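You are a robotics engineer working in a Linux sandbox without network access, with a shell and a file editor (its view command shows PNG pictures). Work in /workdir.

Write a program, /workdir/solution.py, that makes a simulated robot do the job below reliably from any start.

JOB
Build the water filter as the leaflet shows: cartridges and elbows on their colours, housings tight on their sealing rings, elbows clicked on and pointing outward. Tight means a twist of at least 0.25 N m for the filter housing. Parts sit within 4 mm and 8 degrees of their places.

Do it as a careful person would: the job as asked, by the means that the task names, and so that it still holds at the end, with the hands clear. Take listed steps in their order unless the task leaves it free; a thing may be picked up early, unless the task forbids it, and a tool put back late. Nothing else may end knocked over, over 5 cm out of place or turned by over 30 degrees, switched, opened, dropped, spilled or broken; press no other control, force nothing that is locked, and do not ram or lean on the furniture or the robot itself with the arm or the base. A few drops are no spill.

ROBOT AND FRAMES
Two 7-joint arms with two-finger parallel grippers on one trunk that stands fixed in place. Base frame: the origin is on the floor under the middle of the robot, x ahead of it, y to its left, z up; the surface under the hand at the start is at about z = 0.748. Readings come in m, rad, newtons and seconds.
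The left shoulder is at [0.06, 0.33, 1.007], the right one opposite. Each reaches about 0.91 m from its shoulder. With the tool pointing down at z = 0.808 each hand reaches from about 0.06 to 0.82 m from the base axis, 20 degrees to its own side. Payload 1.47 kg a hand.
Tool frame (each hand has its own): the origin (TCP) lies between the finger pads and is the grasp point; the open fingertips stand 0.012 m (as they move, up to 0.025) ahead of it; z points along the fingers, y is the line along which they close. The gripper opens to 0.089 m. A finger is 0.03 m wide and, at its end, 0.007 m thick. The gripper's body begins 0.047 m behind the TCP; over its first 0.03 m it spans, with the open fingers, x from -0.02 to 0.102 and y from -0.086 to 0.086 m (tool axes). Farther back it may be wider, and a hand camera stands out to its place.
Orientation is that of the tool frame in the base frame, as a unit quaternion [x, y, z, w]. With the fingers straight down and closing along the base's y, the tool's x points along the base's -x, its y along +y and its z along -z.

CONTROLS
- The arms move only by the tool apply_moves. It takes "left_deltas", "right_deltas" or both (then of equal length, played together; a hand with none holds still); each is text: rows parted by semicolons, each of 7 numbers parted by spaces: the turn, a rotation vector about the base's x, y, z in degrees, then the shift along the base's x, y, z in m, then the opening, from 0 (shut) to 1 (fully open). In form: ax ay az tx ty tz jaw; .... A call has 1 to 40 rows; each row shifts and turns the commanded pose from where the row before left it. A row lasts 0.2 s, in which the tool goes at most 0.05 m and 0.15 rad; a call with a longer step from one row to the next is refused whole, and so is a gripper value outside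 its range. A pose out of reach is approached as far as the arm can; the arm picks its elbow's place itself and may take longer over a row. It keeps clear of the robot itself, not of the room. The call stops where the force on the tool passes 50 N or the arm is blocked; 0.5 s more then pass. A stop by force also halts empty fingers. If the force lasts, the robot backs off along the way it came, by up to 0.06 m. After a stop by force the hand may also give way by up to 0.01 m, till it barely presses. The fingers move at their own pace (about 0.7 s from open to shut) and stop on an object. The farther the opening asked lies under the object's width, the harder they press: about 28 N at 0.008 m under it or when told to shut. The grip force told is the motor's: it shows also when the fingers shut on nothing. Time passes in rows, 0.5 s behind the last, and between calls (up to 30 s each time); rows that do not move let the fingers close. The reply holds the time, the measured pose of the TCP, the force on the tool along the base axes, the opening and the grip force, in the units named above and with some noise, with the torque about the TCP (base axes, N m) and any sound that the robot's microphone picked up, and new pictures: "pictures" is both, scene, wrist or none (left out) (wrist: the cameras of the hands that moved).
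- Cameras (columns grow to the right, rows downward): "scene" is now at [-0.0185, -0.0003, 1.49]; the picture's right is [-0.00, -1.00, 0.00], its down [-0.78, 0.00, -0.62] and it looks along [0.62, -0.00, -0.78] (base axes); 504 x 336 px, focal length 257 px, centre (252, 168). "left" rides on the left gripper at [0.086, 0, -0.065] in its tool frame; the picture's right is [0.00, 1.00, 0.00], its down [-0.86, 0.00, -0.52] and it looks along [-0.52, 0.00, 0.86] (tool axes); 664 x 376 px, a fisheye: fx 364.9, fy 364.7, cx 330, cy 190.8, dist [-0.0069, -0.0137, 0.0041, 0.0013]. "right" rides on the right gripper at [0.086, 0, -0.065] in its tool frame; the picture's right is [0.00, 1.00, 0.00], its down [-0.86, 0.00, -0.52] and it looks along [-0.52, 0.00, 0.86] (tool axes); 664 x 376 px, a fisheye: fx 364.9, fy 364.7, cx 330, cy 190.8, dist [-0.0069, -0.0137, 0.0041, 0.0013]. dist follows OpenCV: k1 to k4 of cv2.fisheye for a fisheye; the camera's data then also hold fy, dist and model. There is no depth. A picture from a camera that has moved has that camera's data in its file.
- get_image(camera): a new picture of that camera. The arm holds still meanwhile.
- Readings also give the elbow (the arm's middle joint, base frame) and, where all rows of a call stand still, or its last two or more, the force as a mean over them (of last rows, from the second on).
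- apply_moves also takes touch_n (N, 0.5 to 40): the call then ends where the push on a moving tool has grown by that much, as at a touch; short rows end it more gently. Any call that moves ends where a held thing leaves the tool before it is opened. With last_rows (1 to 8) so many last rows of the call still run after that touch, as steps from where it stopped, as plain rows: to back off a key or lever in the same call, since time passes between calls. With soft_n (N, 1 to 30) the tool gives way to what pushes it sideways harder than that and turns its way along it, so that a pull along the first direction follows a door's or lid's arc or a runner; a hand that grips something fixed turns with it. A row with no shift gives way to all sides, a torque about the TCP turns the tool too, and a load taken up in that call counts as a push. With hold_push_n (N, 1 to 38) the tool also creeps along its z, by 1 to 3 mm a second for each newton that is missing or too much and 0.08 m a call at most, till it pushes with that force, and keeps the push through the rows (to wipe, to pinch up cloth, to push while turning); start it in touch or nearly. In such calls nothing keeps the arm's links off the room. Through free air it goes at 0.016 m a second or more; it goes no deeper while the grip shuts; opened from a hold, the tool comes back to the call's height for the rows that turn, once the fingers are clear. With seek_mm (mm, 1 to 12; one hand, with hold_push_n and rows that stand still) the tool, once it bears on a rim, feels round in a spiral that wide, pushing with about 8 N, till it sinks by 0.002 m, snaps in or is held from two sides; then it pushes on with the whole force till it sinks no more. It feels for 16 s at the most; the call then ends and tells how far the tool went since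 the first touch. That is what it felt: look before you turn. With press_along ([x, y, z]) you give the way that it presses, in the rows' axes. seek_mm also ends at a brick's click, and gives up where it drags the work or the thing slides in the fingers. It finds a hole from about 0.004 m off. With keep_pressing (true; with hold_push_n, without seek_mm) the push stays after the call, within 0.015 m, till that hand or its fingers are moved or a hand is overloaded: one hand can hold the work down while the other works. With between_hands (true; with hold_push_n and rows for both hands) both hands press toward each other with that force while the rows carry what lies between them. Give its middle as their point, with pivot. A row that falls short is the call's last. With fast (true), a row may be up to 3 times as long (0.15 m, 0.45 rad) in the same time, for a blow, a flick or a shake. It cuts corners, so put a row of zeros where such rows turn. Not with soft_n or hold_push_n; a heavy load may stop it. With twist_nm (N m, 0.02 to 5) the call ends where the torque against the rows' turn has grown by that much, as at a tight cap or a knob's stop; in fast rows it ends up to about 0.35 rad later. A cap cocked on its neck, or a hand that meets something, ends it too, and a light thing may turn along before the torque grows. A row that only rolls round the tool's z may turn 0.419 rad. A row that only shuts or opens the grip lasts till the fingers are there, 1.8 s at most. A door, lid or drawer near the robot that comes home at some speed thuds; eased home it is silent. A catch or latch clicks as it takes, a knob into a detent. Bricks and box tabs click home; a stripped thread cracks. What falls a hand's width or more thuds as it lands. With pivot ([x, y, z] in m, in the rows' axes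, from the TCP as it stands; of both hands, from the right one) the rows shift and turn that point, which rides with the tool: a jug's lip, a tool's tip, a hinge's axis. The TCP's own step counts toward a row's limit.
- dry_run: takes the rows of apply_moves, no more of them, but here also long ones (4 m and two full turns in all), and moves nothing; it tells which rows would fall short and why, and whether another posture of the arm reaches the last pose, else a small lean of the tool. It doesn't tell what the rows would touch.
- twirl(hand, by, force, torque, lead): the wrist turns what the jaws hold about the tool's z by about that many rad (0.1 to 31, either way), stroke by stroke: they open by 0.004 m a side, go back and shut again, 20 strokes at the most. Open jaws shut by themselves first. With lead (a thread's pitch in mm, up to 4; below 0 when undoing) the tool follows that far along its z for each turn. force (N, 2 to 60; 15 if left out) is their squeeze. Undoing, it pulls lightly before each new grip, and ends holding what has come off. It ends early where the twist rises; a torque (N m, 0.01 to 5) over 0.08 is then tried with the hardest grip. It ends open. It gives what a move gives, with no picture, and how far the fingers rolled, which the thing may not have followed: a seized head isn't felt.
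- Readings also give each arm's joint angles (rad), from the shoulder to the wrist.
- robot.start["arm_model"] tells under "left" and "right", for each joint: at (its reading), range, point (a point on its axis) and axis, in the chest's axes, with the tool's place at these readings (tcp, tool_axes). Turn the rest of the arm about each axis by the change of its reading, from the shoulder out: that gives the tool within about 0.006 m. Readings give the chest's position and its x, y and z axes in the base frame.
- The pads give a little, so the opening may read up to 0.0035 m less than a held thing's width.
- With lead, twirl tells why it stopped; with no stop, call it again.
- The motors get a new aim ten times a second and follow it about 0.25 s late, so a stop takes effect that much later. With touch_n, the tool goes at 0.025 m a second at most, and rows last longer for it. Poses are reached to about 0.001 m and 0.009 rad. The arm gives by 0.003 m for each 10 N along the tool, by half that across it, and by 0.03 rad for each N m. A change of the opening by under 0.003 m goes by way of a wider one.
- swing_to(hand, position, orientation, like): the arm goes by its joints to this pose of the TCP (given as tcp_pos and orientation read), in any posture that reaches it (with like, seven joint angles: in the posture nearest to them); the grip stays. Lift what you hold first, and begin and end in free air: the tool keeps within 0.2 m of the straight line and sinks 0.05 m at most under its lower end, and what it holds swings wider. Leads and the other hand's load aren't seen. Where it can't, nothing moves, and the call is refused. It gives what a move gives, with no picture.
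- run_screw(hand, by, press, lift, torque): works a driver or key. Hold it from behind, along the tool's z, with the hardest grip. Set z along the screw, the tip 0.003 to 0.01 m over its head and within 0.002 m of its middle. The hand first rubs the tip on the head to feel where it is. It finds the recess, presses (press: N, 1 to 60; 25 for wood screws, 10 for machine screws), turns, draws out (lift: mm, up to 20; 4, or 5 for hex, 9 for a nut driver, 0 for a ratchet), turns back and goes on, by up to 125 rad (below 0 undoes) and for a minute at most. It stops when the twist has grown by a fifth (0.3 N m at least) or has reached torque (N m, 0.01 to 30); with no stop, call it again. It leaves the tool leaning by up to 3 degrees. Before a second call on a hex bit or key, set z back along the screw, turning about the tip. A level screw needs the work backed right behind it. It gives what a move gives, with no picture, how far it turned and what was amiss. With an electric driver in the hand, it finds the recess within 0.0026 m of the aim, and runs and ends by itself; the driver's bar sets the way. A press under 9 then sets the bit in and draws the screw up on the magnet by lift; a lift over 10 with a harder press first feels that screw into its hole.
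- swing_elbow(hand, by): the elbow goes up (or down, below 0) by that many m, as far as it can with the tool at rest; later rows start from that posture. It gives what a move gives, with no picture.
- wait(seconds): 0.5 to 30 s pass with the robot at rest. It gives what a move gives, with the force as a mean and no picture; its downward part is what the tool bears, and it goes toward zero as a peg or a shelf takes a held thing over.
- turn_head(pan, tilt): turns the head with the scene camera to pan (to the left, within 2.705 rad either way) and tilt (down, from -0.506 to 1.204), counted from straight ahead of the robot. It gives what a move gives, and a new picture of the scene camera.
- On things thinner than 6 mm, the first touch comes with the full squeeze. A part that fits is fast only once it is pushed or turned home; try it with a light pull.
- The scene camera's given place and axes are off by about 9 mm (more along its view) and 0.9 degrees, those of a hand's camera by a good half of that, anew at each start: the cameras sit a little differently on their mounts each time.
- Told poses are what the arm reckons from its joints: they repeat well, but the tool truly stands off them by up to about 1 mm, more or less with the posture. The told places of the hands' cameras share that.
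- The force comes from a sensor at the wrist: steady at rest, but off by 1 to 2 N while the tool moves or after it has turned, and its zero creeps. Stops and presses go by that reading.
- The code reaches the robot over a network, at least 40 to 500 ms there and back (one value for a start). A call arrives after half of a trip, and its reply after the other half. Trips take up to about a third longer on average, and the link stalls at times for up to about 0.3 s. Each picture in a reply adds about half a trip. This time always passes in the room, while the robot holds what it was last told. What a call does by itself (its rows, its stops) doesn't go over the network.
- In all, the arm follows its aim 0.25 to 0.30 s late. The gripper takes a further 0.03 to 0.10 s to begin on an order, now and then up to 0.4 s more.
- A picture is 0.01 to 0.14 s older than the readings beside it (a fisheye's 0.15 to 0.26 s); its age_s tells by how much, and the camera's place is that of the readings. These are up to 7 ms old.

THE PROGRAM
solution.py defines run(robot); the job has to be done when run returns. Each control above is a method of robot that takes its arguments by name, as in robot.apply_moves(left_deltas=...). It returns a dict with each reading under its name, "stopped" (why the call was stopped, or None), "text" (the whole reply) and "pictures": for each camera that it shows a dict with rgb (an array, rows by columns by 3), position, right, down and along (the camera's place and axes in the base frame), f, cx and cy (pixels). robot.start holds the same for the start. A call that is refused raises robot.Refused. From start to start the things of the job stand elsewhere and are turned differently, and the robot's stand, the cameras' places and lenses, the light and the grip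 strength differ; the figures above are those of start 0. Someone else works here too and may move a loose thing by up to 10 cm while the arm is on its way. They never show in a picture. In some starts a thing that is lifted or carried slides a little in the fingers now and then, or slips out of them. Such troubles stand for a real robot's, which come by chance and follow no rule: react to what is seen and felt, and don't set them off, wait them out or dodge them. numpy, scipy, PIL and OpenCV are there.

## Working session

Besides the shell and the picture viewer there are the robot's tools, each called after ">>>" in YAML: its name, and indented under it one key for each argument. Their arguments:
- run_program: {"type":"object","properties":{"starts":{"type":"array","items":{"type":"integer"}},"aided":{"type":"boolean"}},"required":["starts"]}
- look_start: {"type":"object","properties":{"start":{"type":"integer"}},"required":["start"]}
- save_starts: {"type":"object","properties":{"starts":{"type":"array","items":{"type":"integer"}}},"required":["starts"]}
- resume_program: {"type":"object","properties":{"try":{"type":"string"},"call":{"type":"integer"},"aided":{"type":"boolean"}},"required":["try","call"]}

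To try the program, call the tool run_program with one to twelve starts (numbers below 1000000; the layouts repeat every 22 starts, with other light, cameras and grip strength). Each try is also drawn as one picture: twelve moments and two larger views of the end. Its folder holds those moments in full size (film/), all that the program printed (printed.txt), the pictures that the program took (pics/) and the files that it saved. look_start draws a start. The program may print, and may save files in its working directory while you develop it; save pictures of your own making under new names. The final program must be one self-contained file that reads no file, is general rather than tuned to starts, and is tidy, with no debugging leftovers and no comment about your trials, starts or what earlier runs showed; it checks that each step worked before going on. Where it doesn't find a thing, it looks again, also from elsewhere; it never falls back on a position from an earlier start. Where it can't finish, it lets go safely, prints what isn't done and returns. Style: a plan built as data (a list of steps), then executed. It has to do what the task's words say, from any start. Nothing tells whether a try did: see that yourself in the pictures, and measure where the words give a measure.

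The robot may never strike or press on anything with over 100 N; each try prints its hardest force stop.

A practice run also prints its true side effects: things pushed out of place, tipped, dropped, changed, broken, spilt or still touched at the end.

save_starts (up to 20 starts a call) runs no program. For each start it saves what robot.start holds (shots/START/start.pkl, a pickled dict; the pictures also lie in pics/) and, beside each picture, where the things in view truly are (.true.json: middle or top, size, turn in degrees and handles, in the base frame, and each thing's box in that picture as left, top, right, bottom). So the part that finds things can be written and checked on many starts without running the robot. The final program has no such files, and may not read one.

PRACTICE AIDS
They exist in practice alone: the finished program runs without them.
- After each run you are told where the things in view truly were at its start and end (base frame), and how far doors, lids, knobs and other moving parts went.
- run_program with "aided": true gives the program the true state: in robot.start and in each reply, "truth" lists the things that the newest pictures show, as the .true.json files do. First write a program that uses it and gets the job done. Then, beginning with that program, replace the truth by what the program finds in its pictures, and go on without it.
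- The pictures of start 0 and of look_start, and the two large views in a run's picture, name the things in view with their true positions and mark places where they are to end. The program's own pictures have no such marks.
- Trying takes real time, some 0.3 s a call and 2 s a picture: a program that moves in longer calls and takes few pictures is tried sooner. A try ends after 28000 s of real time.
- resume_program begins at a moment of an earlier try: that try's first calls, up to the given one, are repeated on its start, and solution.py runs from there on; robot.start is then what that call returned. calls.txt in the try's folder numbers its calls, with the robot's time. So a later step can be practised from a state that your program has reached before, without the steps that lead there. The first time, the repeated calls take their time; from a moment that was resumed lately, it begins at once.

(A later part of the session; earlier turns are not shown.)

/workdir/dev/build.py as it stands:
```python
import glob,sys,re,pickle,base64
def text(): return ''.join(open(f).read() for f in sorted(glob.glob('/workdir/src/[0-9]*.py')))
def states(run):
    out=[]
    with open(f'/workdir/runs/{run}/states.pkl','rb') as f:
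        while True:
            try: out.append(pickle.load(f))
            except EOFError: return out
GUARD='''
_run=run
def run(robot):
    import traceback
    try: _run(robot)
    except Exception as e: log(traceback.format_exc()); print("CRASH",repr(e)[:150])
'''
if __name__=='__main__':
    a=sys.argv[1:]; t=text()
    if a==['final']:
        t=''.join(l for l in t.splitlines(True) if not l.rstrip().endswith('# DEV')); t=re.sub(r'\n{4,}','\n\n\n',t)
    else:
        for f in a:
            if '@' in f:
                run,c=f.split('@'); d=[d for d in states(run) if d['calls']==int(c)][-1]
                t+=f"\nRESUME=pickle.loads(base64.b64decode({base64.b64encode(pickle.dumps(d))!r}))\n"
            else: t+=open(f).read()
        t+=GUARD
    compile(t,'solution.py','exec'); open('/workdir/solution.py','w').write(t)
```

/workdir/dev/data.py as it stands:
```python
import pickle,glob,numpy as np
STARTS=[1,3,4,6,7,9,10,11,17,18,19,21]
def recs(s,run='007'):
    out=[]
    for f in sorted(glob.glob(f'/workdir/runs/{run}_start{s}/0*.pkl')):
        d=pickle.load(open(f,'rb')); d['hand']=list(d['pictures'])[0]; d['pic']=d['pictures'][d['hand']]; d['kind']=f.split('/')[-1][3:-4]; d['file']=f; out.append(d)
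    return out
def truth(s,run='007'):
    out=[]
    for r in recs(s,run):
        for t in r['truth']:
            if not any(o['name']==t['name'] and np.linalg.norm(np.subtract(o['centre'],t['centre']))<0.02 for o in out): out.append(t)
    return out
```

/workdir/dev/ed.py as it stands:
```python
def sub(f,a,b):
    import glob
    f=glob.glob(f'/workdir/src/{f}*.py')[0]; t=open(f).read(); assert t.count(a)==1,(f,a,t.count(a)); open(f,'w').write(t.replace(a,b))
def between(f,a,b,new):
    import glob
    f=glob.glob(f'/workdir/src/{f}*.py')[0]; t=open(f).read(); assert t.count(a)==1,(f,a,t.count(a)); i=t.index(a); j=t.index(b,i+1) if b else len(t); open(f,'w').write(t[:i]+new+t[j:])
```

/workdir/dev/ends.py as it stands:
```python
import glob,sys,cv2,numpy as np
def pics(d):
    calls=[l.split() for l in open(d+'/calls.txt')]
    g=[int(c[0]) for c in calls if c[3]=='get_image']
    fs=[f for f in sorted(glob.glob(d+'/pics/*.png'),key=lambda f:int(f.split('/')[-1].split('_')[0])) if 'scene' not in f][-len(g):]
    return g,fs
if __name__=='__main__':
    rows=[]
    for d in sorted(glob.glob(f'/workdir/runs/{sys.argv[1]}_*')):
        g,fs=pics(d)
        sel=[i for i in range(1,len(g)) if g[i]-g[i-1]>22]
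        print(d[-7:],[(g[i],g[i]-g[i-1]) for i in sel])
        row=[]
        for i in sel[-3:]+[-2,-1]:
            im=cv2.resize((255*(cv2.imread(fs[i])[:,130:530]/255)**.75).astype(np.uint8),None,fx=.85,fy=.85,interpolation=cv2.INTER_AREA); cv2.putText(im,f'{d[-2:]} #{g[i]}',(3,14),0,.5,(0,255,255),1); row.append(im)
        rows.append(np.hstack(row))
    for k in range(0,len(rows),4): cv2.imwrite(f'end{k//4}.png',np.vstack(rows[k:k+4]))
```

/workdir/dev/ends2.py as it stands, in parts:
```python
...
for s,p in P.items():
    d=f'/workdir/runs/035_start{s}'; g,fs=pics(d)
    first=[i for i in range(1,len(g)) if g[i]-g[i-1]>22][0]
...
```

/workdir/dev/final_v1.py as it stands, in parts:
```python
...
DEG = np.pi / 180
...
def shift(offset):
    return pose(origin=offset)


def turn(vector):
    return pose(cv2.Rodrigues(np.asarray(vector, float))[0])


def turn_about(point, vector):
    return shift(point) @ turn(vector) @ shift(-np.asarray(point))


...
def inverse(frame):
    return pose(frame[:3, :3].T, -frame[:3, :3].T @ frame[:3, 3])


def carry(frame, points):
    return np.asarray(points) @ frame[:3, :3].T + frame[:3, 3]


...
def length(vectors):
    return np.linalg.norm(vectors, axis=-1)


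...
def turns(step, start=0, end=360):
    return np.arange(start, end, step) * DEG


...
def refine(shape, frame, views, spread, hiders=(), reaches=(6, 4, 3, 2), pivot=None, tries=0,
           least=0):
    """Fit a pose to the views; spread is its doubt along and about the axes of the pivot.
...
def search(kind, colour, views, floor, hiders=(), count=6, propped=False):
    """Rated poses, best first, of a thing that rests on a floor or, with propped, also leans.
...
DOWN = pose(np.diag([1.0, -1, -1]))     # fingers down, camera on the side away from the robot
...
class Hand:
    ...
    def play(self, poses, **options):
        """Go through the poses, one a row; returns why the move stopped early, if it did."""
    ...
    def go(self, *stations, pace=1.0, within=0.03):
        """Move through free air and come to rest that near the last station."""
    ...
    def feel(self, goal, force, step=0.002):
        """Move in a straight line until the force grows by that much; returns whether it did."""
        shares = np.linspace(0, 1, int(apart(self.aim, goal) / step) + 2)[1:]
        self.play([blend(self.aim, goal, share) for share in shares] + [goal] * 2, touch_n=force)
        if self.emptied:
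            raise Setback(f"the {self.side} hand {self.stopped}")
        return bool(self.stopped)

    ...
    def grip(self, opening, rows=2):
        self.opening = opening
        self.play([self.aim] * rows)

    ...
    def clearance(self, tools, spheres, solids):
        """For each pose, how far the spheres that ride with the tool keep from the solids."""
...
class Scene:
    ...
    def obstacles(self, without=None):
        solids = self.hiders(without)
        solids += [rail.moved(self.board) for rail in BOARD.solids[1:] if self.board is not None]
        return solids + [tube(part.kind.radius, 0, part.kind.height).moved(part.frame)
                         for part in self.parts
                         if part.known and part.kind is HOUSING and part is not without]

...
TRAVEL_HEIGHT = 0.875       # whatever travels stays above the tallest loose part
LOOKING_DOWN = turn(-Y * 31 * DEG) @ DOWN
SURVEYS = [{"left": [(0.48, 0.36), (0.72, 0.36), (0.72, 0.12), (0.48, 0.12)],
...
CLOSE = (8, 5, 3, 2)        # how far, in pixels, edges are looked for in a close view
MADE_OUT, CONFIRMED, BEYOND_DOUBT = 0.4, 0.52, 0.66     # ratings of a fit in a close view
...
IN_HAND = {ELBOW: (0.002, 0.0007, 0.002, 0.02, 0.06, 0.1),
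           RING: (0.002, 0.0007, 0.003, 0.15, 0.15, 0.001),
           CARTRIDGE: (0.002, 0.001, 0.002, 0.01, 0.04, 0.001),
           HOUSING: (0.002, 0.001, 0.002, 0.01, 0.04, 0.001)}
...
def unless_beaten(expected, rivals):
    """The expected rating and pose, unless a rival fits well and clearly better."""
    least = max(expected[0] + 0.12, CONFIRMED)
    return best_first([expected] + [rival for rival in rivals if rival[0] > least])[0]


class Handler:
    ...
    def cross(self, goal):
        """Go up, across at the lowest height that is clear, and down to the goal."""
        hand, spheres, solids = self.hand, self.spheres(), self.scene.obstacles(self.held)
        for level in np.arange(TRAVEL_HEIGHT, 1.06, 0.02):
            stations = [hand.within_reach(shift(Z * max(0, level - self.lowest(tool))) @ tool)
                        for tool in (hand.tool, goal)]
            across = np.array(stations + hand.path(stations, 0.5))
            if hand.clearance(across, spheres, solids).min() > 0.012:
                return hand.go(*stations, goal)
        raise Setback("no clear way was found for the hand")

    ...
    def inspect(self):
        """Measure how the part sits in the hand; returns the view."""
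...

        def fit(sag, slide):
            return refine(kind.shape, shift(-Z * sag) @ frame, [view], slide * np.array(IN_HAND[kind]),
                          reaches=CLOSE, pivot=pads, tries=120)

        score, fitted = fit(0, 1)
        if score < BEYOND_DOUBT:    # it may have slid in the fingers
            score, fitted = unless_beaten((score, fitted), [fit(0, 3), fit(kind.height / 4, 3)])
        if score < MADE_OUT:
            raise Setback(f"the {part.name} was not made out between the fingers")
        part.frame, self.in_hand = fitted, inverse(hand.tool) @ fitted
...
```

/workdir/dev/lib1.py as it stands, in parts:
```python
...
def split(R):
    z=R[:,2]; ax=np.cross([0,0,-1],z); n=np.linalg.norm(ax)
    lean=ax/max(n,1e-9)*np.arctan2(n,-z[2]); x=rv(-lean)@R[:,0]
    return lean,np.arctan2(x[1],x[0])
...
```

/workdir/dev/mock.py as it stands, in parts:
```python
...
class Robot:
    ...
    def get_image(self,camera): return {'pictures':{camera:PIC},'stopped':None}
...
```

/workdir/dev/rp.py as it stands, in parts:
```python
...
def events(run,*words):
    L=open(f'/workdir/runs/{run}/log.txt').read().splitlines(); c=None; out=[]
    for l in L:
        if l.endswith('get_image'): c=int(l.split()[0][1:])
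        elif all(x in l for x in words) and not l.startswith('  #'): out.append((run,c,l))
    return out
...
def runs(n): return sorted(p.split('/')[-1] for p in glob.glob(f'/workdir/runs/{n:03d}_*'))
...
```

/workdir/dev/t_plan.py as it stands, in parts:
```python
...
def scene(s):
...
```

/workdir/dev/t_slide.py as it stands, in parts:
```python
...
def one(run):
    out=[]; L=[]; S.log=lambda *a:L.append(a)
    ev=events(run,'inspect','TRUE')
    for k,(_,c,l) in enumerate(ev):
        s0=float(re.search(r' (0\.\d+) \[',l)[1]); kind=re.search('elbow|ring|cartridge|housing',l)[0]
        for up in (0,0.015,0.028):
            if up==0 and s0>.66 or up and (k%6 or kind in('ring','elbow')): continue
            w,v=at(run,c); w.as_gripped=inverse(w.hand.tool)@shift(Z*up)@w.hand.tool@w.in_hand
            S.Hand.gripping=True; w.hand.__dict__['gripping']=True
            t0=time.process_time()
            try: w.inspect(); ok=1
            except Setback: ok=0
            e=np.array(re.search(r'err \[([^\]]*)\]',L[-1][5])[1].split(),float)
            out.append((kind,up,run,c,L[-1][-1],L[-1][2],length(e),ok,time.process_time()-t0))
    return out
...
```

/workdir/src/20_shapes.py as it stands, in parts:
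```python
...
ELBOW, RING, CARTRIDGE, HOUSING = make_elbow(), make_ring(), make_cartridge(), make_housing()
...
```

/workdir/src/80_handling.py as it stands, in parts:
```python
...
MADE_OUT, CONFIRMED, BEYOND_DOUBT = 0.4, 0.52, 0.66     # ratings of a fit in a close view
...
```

View /workdir/dev/a.png

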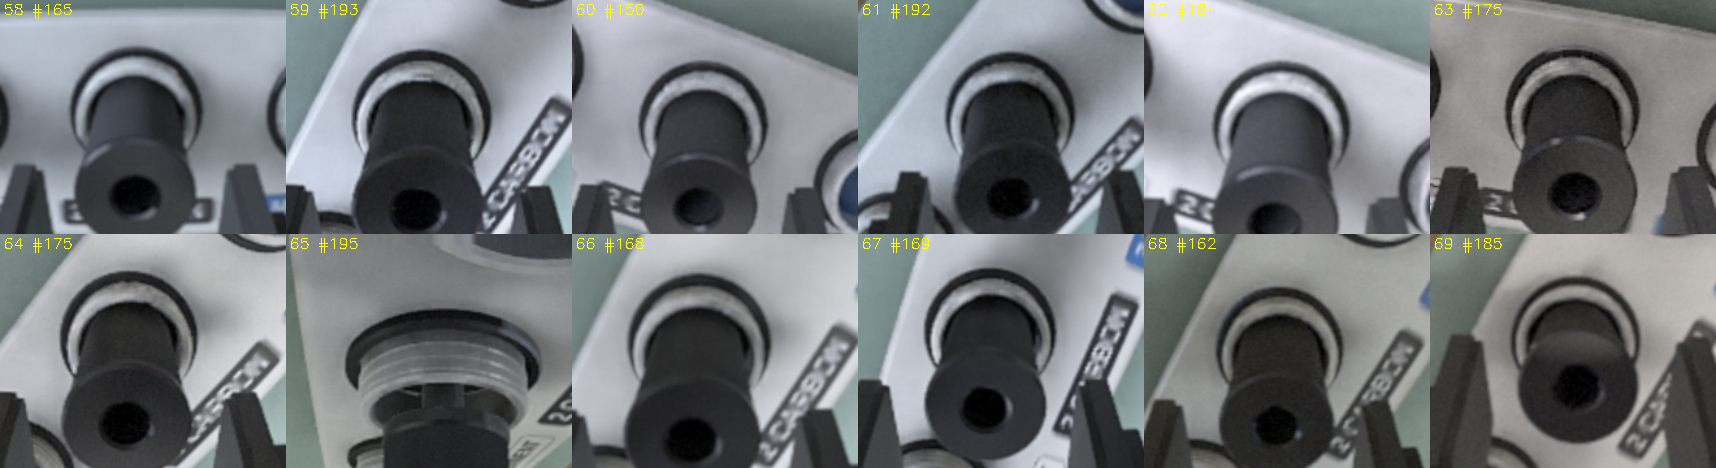

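```bash
cd /workdir/dev; cat > strip.py <<'E'
from ends import *
ims=[]
for spec in sys.argv[2:]:
    s,a,b=map(int,spec.split(':')); g,fs=pics(f'/workdir/runs/035_start{s}')
    for c,f in zip(g,fs):
        if a<=c<=b:
            im=cv2.resize((255*(cv2.imread(f)[:,110:550]/255)**.75).astype(np.uint8),None,fx=.5,fy=.5,interpolation=cv2.INTER_AREA); cv2.putText(im,f'{s} #{c}',(3,14),0,.5,(0,0,255),1); ims.append(im)
ims+=[ims[0]*0]*(-len(ims)%8)
cv2.imwrite(sys.argv[1],np.vstack([np.hstack(ims[k:k+8]) for k in range(0,len(ims),8)]))
E
python strip.py a.png 59:85:125 59:273:312 61:95:140; python strip.py b.png 65:115:165 66:26:70 59:26:56
```

```text
(no output)
```

View /workdir/dev/a.png

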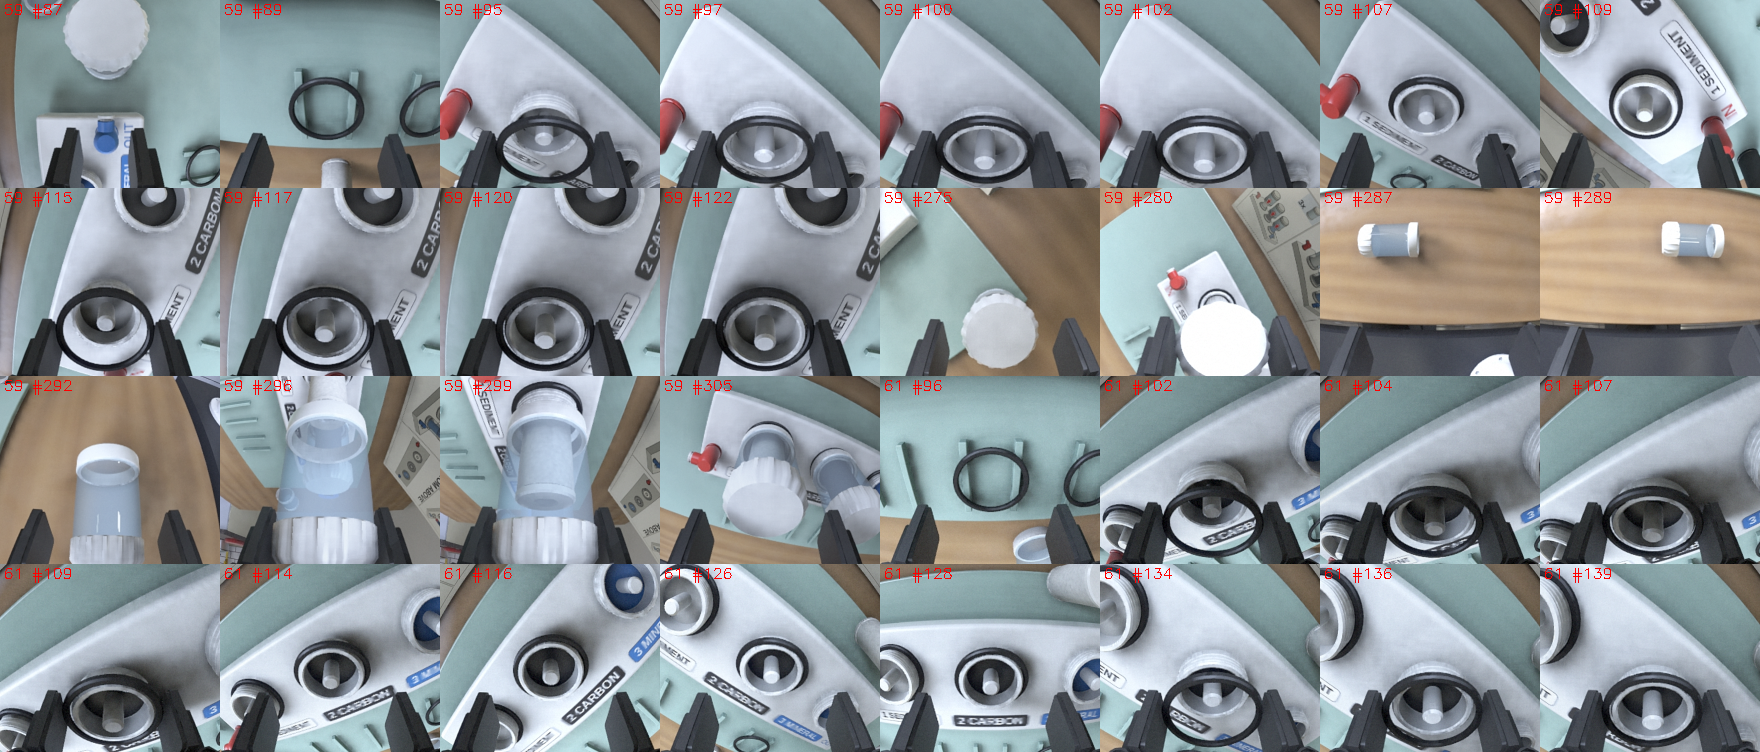

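View /workdir/dev/b.png

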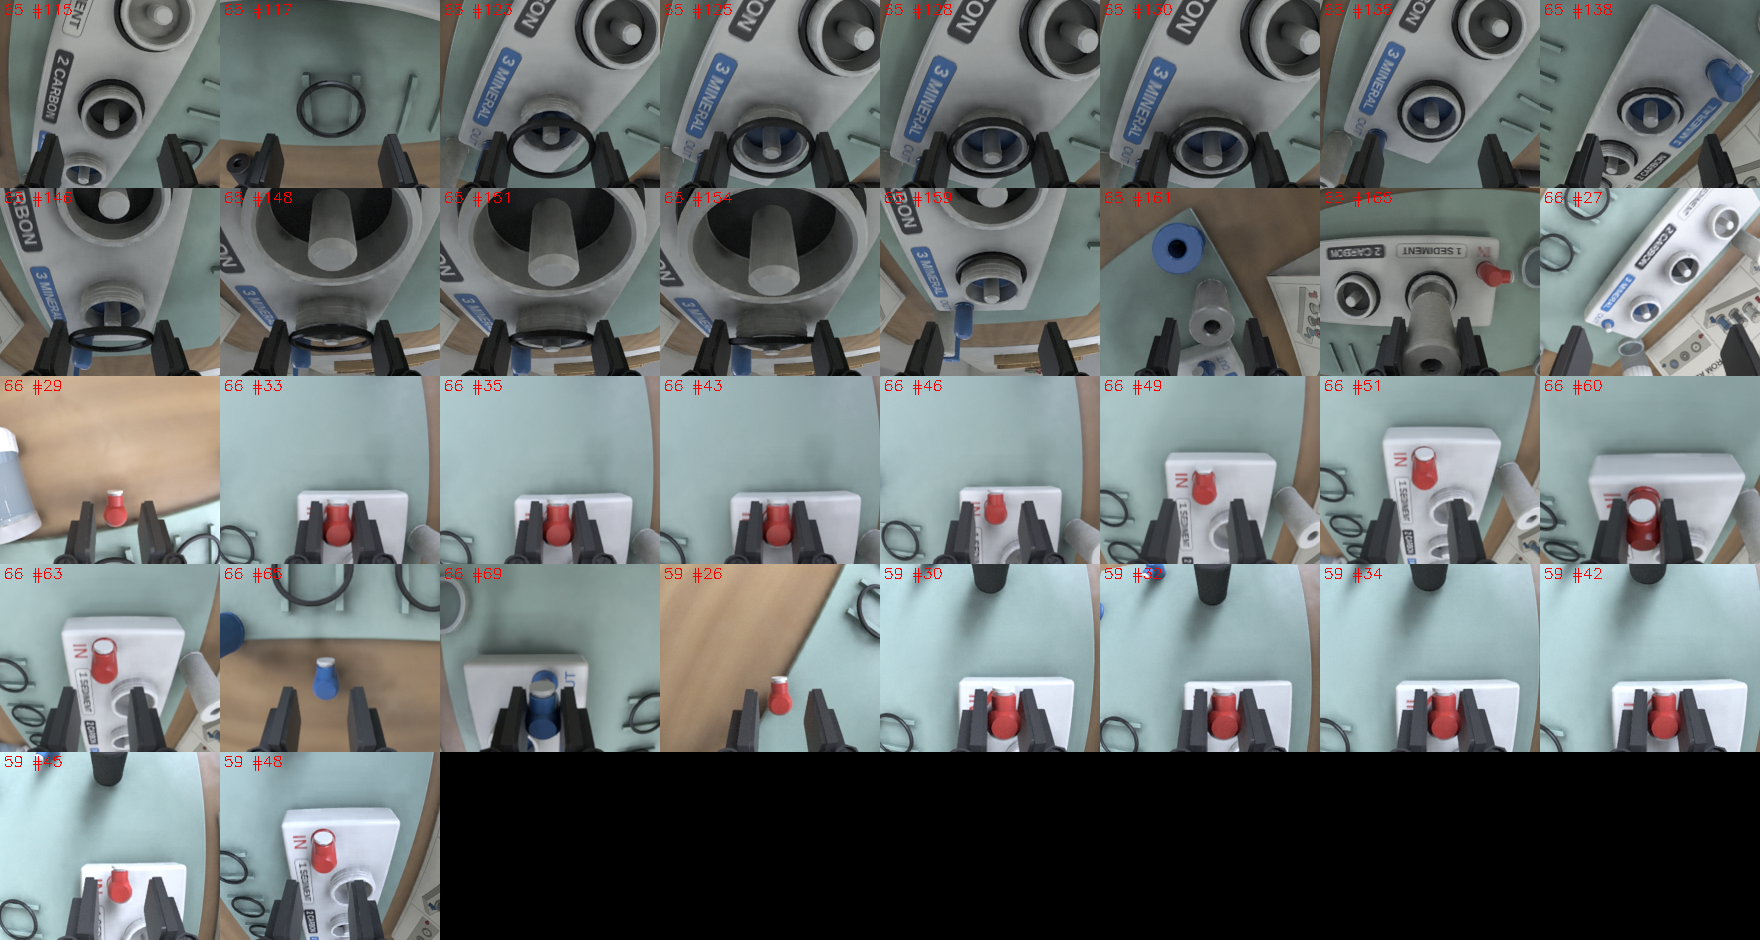

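```bash
cd /workdir; for r in 026 027 028 029 030 031 034; do echo $r $(ls -d runs/$r* | wc -l) $(cat runs/$r*/log.txt 2>/dev/null | grep -c "SETBACK the ring was not seen home"); done; sed -n 274,290p runs/035_start59/calls.txt | tr '\n' ';'; cat > solution.py <<'E'
def run(robot):
    r = robot.start
    for s in ("left", "right"):
        print(s, r[s + "_tcp_pos"], r[s + "_orientation"], r[s + "_width"], r[s + "_contact_force"])
    print(r.get("stopped"), r.get("heard"))
    for cam in ("right",):
        for t in robot.get_image(camera=cam)["truth"]:
            if "housing" in t["name"]: print(t["centre"], t["tilt"], t["yaw"])
E
```

```text
026 1 0
027 1 1
028 1 2
029 1 0
030 1 0
031 10 2
034 12 0
274 724.6 s apply_moves;275 724.7 s get_image;276 728.4 s apply_moves;277 729.6 s apply_moves;278 734.9 s apply_moves;279 736.1 s apply_moves;280 736.2 s get_image;281 746.4 s apply_moves;282 747.6 s apply_moves;283 752.8 s apply_moves;284 754.2 s apply_moves;285 756.2 s apply_moves;286 761.3 s apply_moves;287 761.3 s get_image;288 764.2 s apply_moves;289 764.3 s get_image;290 769.4 s apply_moves;
```

>>> resume_program:
  try: "035_start59"
  call: 283
  aided: true

```text
start 59: the program ran to its end; ended at 753 s after 1 calls; force stops 0; side effects: filter bowl is still touched; picture: runs/036_start59/film.png
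truly, at the start (base frame, m): filter base middle [0.669, 0.018, 0.79], turned -91.0 degrees; sealing ring middle [0.526, 0.11, 0.77], turned -91.0 degrees; white filter cartridge middle [0.424, 0.1, 0.788], turned -16.0 degrees; sealing ring middle [0.524, 0.02, 0.77], turned -91.0 degrees; black filter cartridge middle [0.647, 0.291, 0.8], turned -48.0 degrees; sealing ring middle [0.523, -0.07, 0.77], turned -91.0 degrees; blue filter cartridge middle [0.479, 0.277, 0.8], turned -23.0 degrees; filter housing middle [0.534, -0.369, 0.777], turned -178.0 degrees; filter housing middle [0.723, -0.299, 0.809], turned -4.0 degrees; filter housing middle [0.646, -0.213, 0.809], turned 179.0 degrees; red elbow connector middle [0.467, -0.192, 0.776], turned -60.0 degrees; blue elbow connector middle [0.575, 0.321, 0.776], turned -120.0 degrees; green draining board middle [0.619, 0.018, 0.758], turned -91.0 degrees
truly, at the end (base frame, m): filter base middle [0.669, 0.018, 0.79], turned -91.0 degrees; sealing ring middle [0.683, 0.105, 0.798], turned 10.0 degrees; white filter cartridge middle [0.683, 0.106, 0.836], turned -16.0 degrees; sealing ring middle [0.681, 0.017, 0.798], turned -172.0 degrees; black filter cartridge middle [0.682, 0.017, 0.836], turned -119.0 degrees; sealing ring middle [0.679, -0.071, 0.798], turned -121.0 degrees; blue filter cartridge middle [0.68, -0.071, 0.836], turned -124.0 degrees; filter housing middle [0.534, -0.369, 0.777], turned -178.0 degrees; filter housing middle [0.348, -0.127, 0.804], turned 23.0 degrees; filter housing middle [0.681, 0.017, 0.85], turned -98.0 degrees; red elbow connector middle [0.654, 0.17, 0.816], turned -91.0 degrees; blue elbow connector middle [0.649, -0.133, 0.816], turned -91.0 degrees; green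 draining board middle [0.619, 0.018, 0.758], turned -91.0 degrees
left [0.3006, 0.4207, 1.0498] [1.0, 0.001, 0.0, 0.0] 0.0693 [-0.2, -0.7, 0.1]
right [0.3492, -0.1029, 0.849] [0.684, 0.683, 0.181, -0.182] 0.0587 [0.5, 0.2, -0.7]
stopped in row 23 (right hand): the force on the tool changed by as much as was asked; the commanded pose now lies on the row's line, as far along as the tool got None
[0.534, -0.369, 0.777] 90 -178.0
[0.348, -0.127, 0.804] 45 23.0
[0.681, 0.017, 0.85] 0 -98.0
```

```bash
cd /workdir; cp solution.py dev/peek.py; cp dev/final_v1.py solution.py
```

```text
(no output)
```

```bash
cd /workdir; cp dev/final_v1.py solution.py; cat >> solution.py <<'E'


def run(robot):
    hand = Hand(robot, "left")
    for x, y in ((0.667, 0.191), (0.671, 0.103), (0.675, 0.015)):
        hand.opening = 0.069
        at = shift((x, y, 0.8915)) @ turn(-Z * 80 * DEG) @ DOWN
        hand.go(shift(Z * 0.09) @ at, shift(Z * 0.045) @ at)
        hand.feel(at, 5, 0.005)
        hand.grip(0)
        zero = robot.wait(seconds=0.5)["left_moment"][2]
        def yaw():
            return min((t for t in robot.get_image(camera="left")["truth"] if "housing" in t["name"]), key=lambda t: abs(t["centre"][1] - y))["yaw"]
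        y0, out = yaw(), []
        for k in range(1, 16):
            hand.play([turn_about(at[:3, 3], -Z * k * 0.3 * DEG) @ at] * 2)
            out.append(round(robot.wait(seconds=0.5)["left_moment"][2] - zero, 2))
            if out[-1] > 0.3: break
        print("twist per 0.3 deg", out, "true yaw", y0, "->", yaw())
        hand.grip(0.069)
        hand.go(shift(Z * 0.09) @ hand.aim)
E
```

```text
(no output)
```

>>> resume_program:
  try: "035_start60"
  call: 342
  aided: true

```text
start 60: the program crashed; ended at 1107 s after 25 calls; force stops 0; side effects: none; picture: runs/037_start60/film.png
truly, at the start (base frame, m): filter base middle [0.66, 0.103, 0.79], turned -88.0 degrees; sealing ring middle [0.511, 0.186, 0.77], turned -88.0 degrees; white filter cartridge middle [0.468, 0.382, 0.8], turned 83.0 degrees; sealing ring middle [0.515, 0.096, 0.77], turned -88.0 degrees; black filter cartridge middle [0.743, 0.385, 0.8], turned 109.0 degrees; sealing ring middle [0.519, 0.006, 0.77], turned -88.0 degrees; blue filter cartridge middle [0.531, 0.274, 0.8], turned -154.0 degrees; filter housing middle [0.476, -0.163, 0.809], turned -61.0 degrees; filter housing middle [0.643, -0.214, 0.809], turned 90.0 degrees; filter housing middle [0.76, -0.179, 0.809], turned 81.0 degrees; red elbow connector middle [0.415, 0.092, 0.764], turned -86.0 degrees; blue elbow connector middle [0.522, -0.051, 0.776], turned -82.0 degrees; green draining board middle [0.61, 0.101, 0.758], turned -88.0 degrees
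truly, at the end (base frame, m): filter base middle [0.659, 0.103, 0.79], turned -87.0 degrees; white filter cartridge middle [0.668, 0.191, 0.836], turned 46.0 degrees; black filter cartridge middle [0.671, 0.104, 0.836], turned 171.0 degrees; blue filter cartridge middle [0.675, 0.015, 0.836], turned 138.0 degrees; filter housing middle [0.667, 0.191, 0.85], turned -8.0 degrees; filter housing middle [0.675, 0.015, 0.85], turned 158.0 degrees; filter housing middle [0.671, 0.103, 0.85], turned 103.0 degrees; red elbow connector middle [0.634, 0.253, 0.816], turned -88.0 degrees; blue elbow connector middle [0.648, -0.05, 0.816], turned -87.0 degrees; green draining board middle [0.61, 0.1, 0.758], turned -88.0 degrees; water filter leaflet middle [0.908, 0.167, 0.881], turned -85.0 degrees
twist per 0.3 deg [0.24, 0.41] true yaw -8.0 -> -8.0
twist per 0.3 deg [0.14, 0.46] true yaw 103.0 -> 103.0
Traceback (most recent call last):
  File "solution.py", line 1973, in run
    hand.go(shift(Z * 0.09) @ at, shift(Z * 0.045) @ at)
    ~~~~~~~^^^^^^^^^^^^^^^^^^^^^^^^^^^^^^^^^^^^^^^^^^^^^
  File "solution.py", line 824, in go
    raise FellShort(f"the {self.side} arm fell short of a pose")
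<run_path>.FellShort: the left arm fell short of a pose
```

```bash
cd /workdir; cp solution.py dev/twist_test.py; cp dev/final_v1.py solution.py
```

```text
(no output)
```

```bash
cd /workdir; cmp solution.py dev/final_v1.py && echo "solution is v1"; rm -rf src_v1; cp -r src src_v1; cd dev; export OMP_NUM_THREADS=1 OPENBLAS_NUM_THREADS=1; python - <<'E'
from ed import *
sub('80','''LOOKING_DOWN = turn''','''SAG = 0.03                  # how far a carried part may slide down before it meets anything
LOOKING_DOWN = turn''')
sub('80','''self.scene.obstacles(self.held)
        for level in''','''self.scene.obstacles(self.held)
        sagged = shift(-Z * SAG * (self.held is not None))
        for level in''')
sub('80','''            if hand.clearance(across, spheres, solids).min() > 0.012:
''','''            if (hand.clearance(across, spheres, solids).min() > 0.012
                    and hand.clearance(sagged @ across, spheres, solids).min() > 0):
''')
sub('80','''        def fit(sag, slide):
            return refine(kind.shape, shift(-Z * sag) @ frame, [view], slide * np.array(IN_HAND[kind]),
                          reaches=CLOSE, pivot=pads, tries=120)

        score, fitted = fit(0, 1)
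        first = score  # DEV
        if score < BEYOND_DOUBT:    # it may have slid in the fingers
            score, fitted = unless_beaten((score, fitted), [fit(0, 3), fit(kind.height / 4, 3)])
''','''        def fit(doubt, sag=0.0, swivel=0.0):
            guess = turn_about(pads[:3, 3], closing * swivel) @ shift(-Z * sag) @ frame
            return refine(kind.shape, guess, [view], doubt * np.array(IN_HAND[kind]),
                          reaches=CLOSE, pivot=pads, tries=120)

        score, fitted = fit(1)
        first = score  # DEV
        if score < BEYOND_DOUBT:    # it may have slid between the fingers
            score, fitted = unless_beaten((score, fitted), [fit(3), fit(3, kind.height / 4)])
        if score < MADE_OUT:        # or swivelled
            score, fitted = unless_beaten((score, fitted), [fit(3, kind.height / 8, swivel)
                                                            for swivel in turns(18, -45, 46)])
''')
E
cat > t_swivel.py <<'E'
from rp import *
import S,re,multiprocessing as mp
def one(run):
    out=[]; L=[]; S.log=lambda *a:L.append(a); rng=np.random.default_rng(int(run[-2:]))
    for k,(_,c,l) in enumerate(events(run,'inspect','TRUE')):
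        if (k+int(run[-2:]))%5: continue
        kind=re.search('elbow|ring|cartridge|housing',l)[0]
        w,v=at(run,c); T=w.hand.tool; a=rng.choice([-1,1])*rng.uniform(20,48); up=rng.uniform(0,.17)*w.held.kind.height
        w.as_gripped=inverse(T)@turn_about(carry(T,.013*Z),T[:3,1]*a*DEG)@shift(Z*up)@T@w.in_hand
        w.hand.gripping=True; t0=time.process_time()
        try: w.inspect(); ok=1
        except Setback: ok=0
        e=np.array(re.search(r'err \[([^\]]*)\]',L[-1][5])[1].split(),float)
        out.append((kind,run,c,a,L[-1][-1],L[-1][2],length(e),ok,time.process_time()-t0))
    return out
with mp.Pool(2) as p: R=sum(p.map(one,runs(34),1),[])
for key in sorted({r[0] for r in R}):
    A=np.array([r[4:] for r in R if r[0]==key]); print(key,len(A),'first',np.quantile(A[:,0],[.1,.5,.9]).round(2).tolist(),'right',((A[:,2]<=5)&(A[:,3]>0)).sum(),'wrong',((A[:,2]>5)&(A[:,3]>0)).sum(),'refused',(A[:,3]==0).sum(),'t',A[:,4].mean().round(1))
for r in R:
    if r[6]>5 and r[7]: print(r[:3],np.round(r[3:],2).tolist())
E
time python t_swivel.py
```

```text
solution is v1
cartridge 18 first [0.23, 0.4, 0.58] right 6 wrong 12 refused 0 t 3.2
elbow 16 first [0.36, 0.56, 0.74] right 13 wrong 3 refused 0 t 4.1
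housing 16 first [0.13, 0.29, 0.36] right 15 wrong 1 refused 0 t 15.5
ring 14 first [0.57, 0.71, 0.85] right 12 wrong 2 refused 0 t 1.5
('cartridge', '034_start46', 141) [37.62, 0.61, 0.61, 13.36, 1.0, 2.97]
('housing', '034_start46', 182) [-34.32, 0.3, 0.52, 29.42, 1.0, 5.23]
('elbow', '034_start47', 53) [-41.1, 0.42, 0.58, 14.01, 1.0, 4.16]
('cartridge', '034_start49', 177) [-34.26, 0.27, 0.65, 17.3, 1.0, 2.19]
('cartridge', '034_start50', 196) [31.12, 0.34, 0.67, 6.91, 1.0, 2.36]
('cartridge', '034_start51', 143) [42.56, 0.48, 0.48, 12.88, 1.0, 2.59]
('cartridge', '034_start52', 189) [26.83, 0.59, 0.59, 15.41, 1.0, 2.36]
('elbow', '034_start53', 45) [40.13, 0.43, 0.58, 11.09, 1.0, 4.53]
('ring', '034_start53', 78) [-46.13, 0.66, 0.66, 8.46, 1.0, 1.09]
('cartridge', '034_start53', 131) [-42.94, 0.27, 0.64, 36.13, 1.0, 2.83]
('cartridge', '034_start53', 159) [47.95, 0.16, 0.69, 14.84, 1.0, 3.25]
('cartridge', '034_start54', 210) [-45.94, 0.43, 0.43, 16.77, 1.0, 3.4]
('elbow', '034_start55', 41) [44.38, 0.63, 0.63, 6.34, 1.0, 3.83]
('cartridge', '034_start55', 208) [-36.85, 0.22, 0.57, 11.61, 1.0, 2.6]
('cartridge', '034_start56', 184) [-36.49, 0.34, 0.53, 11.69, 1.0, 2.31]
('ring', '034_start57', 87) [29.53, 0.65, 0.65, 7.36, 1.0, 2.52]
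('cartridge', '034_start57', 142) [32.02, 0.57, 0.57, 10.77, 1.0, 2.46]
('cartridge', '034_start57', 185) [-28.14, 0.46, 0.69, 20.39, 1.0, 2.52]
real	3m25.607s
user	6m33.880s
sys	0m0.268s
```

```bash
cd /workdir/dev; export OMP_NUM_THREADS=1 OPENBLAS_NUM_THREADS=1; python - <<'E'
from ed import *
between('80','''        if score < BEYOND_DOUBT:    # it may have slid between''','''        change = inverse(hand.tool) @ fitted''','''        if score < (CONFIRMED if kind is HOUSING else BEYOND_DOUBT):    # it may have slid or swivelled
            rivals = [fit(3, kind.height / 12, swivel) for swivel in turns(15, -45, 46)]
            score, fitted = unless_beaten((score, fitted), [fit(3, kind.height / 4), *rivals])
''')
E
time python t_swivel.py
```

```text
cartridge 18 first [0.23, 0.4, 0.58] right 14 wrong 4 refused 0 t 8.8
elbow 16 first [0.36, 0.56, 0.74] right 16 wrong 0 refused 0 t 11.1
housing 16 first [0.13, 0.29, 0.36] right 14 wrong 2 refused 0 t 17.8
ring 14 first [0.57, 0.71, 0.85] right 12 wrong 2 refused 0 t 3.5
('cartridge', '034_start47', 182) [-34.37, 0.37, 0.83, 11.33, 1.0, 9.2]
('housing', '034_start47', 277) [-42.2, 0.24, 0.71, 29.2, 1.0, 18.68]
('housing', '034_start48', 205) [22.39, 0.18, 0.66, 30.81, 1.0, 20.87]
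('cartridge', '034_start50', 196) [31.12, 0.34, 0.8, 9.78, 1.0, 7.9]
('cartridge', '034_start52', 189) [26.83, 0.59, 0.84, 8.43, 1.0, 7.0]
('ring', '034_start53', 78) [-46.13, 0.66, 0.66, 8.46, 1.0, 1.13]
('ring', '034_start57', 87) [29.53, 0.65, 0.65, 7.36, 1.0, 7.45]
('cartridge', '034_start57', 185) [-28.14, 0.46, 0.84, 20.01, 1.0, 6.87]
real	5m58.754s
user	11m9.943s
sys	0m0.232s
```

```bash
cd /workdir/dev; export OMP_NUM_THREADS=1 OPENBLAS_NUM_THREADS=1; sed -i 's/if up==0 and s0>.66 or/if up==0 and s0>(.54 if kind=="housing" else .67) or/' t_slide.py; time timeout 570 python t_slide.py
```

```text
('cartridge', 0) 2 first [0.49, 0.57, 0.65] beaten 1 wrong 0 refused 0 t 6.3
('cartridge', 0.015) 12 first [0.56, 0.6, 0.78] beaten 7 wrong 6 refused 0 t 8.0
('cartridge', 0.028) 12 first [0.46, 0.54, 0.61] beaten 11 wrong 3 refused 0 t 9.5
('elbow', 0) 11 first [0.54, 0.6, 0.66] beaten 2 wrong 1 refused 0 t 15.8
('housing', 0) 15 first [0.5, 0.53, 0.54] beaten 0 wrong 0 refused 0 t 9.2
('housing', 0.015) 14 first [0.26, 0.53, 0.64] beaten 5 wrong 2 refused 0 t 11.4
('housing', 0.028) 14 first [0.25, 0.31, 0.4] beaten 13 wrong 1 refused 0 t 20.0
('cartridge', 0.015, '034_start46', 169) [0.53, 0.86, 5.24, 1.0, 9.84]
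('cartridge', 0.028, '034_start46', 169) [0.31, 0.86, 5.41, 1.0, 9.32]
('cartridge', 0.015, '034_start47', 182) [0.56, 0.82, 11.12, 1.0, 9.33]
('housing', 0.015, '034_start47', 280) [0.52, 0.52, 13.67, 1.0, 14.49]
('housing', 0.028, '034_start47', 280) [0.46, 0.46, 27.27, 1.0, 19.6]
('elbow', 0, '034_start49', 30) [0.54, 0.66, 12.79, 1.0, 17.48]
('elbow', 0, '034_start49', 61) [0.49, 0.65, 0.42, 1.0, 18.39]
('cartridge', 0.015, '034_start49', 190) [0.6, 0.6, 13.77, 1.0, 11.01]
('cartridge', 0.028, '034_start49', 190) [0.62, 0.62, 26.81, 1.0, 10.63]
('cartridge', 0.015, '034_start51', 130) [0.63, 0.63, 13.11, 1.0, 10.76]
('cartridge', 0.015, '034_start52', 189) [0.58, 0.81, 7.96, 1.0, 11.1]
('cartridge', 0.028, '034_start52', 189) [0.51, 0.76, 9.19, 1.0, 10.31]
('cartridge', 0.015, '034_start53', 131) [0.69, 0.69, 8.81, 1.0, 1.19]
('housing', 0.015, '034_start53', 170) [0.46, 0.8, 33.72, 1.0, 19.94]
('cartridge', 0, '034_start57', 155) [0.47, 0.74, 0.54, 1.0, 11.37]
real	8m30.261s
user	16m17.112s
sys	0m0.335s
```

```bash
cd /workdir/dev; export OMP_NUM_THREADS=1 OPENBLAS_NUM_THREADS=1; python - <<'E'
from ed import *
between('80','''        if score < (CONFIRMED if kind is HOUSING''','''        change = inverse(hand.tool) @ fitted''','''        if score < BEYOND_DOUBT:    # it may have slid between the fingers
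            score, fitted = unless_beaten((score, fitted), [fit(3), fit(3, kind.height / 4)])
        if score < MADE_OUT:        # or swivelled
            swivelled = [fit(3, kind.height / 8, swivel) for swivel in turns(18, -45, 46)]
            score, fitted = unless_beaten((score, fitted), swivelled)
''')
E
cd ..; python dev/build.py && (cd dev; (timeout 500 python mock.py 3 | tail -1 | cut -c1-100) & (timeout 500 python mock.py 18 | tail -1 | cut -c1-100); wait); python dev/build.py final; cp solution.py dev/final_v2.py; diff dev/final_v1.py solution.py
```

```text
The water filter is built.
The water filter is built.
1304a1305
> SAG = 0.03                  # how far a carried part may slide down before it meets anything
1364a1366
>         sagged = shift(-Z * SAG * (self.held is not None))
1369c1371,1372
<             if hand.clearance(across, spheres, solids).min() > 0.012:
---
>             if (hand.clearance(across, spheres, solids).min() > 0.012
>                     and hand.clearance(sagged @ across, spheres, solids).min() > 0):
1520,1521c1523,1525
<         def fit(sag, slide):
<             return refine(kind.shape, shift(-Z * sag) @ frame, [view], slide * np.array(IN_HAND[kind]),
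---
>         def fit(doubt, sag=0.0, swivel=0.0):
>             guess = turn_about(pads[:3, 3], closing * swivel) @ shift(-Z * sag) @ frame
>             return refine(kind.shape, guess, [view], doubt * np.array(IN_HAND[kind]),
1524,1526c1528,1533
<         score, fitted = fit(0, 1)
<         if score < BEYOND_DOUBT:    # it may have slid in the fingers
<             score, fitted = unless_beaten((score, fitted), [fit(0, 3), fit(kind.height / 4, 3)])
---
>         score, fitted = fit(1)
>         if score < BEYOND_DOUBT:    # it may have slid between the fingers
>             score, fitted = unless_beaten((score, fitted), [fit(3), fit(3, kind.height / 4)])
>         if score < MADE_OUT:        # or swivelled
>             swivelled = [fit(3, kind.height / 8, swivel) for swivel in turns(18, -45, 46)]
>             score, fitted = unless_beaten((score, fitted), swivelled)
```

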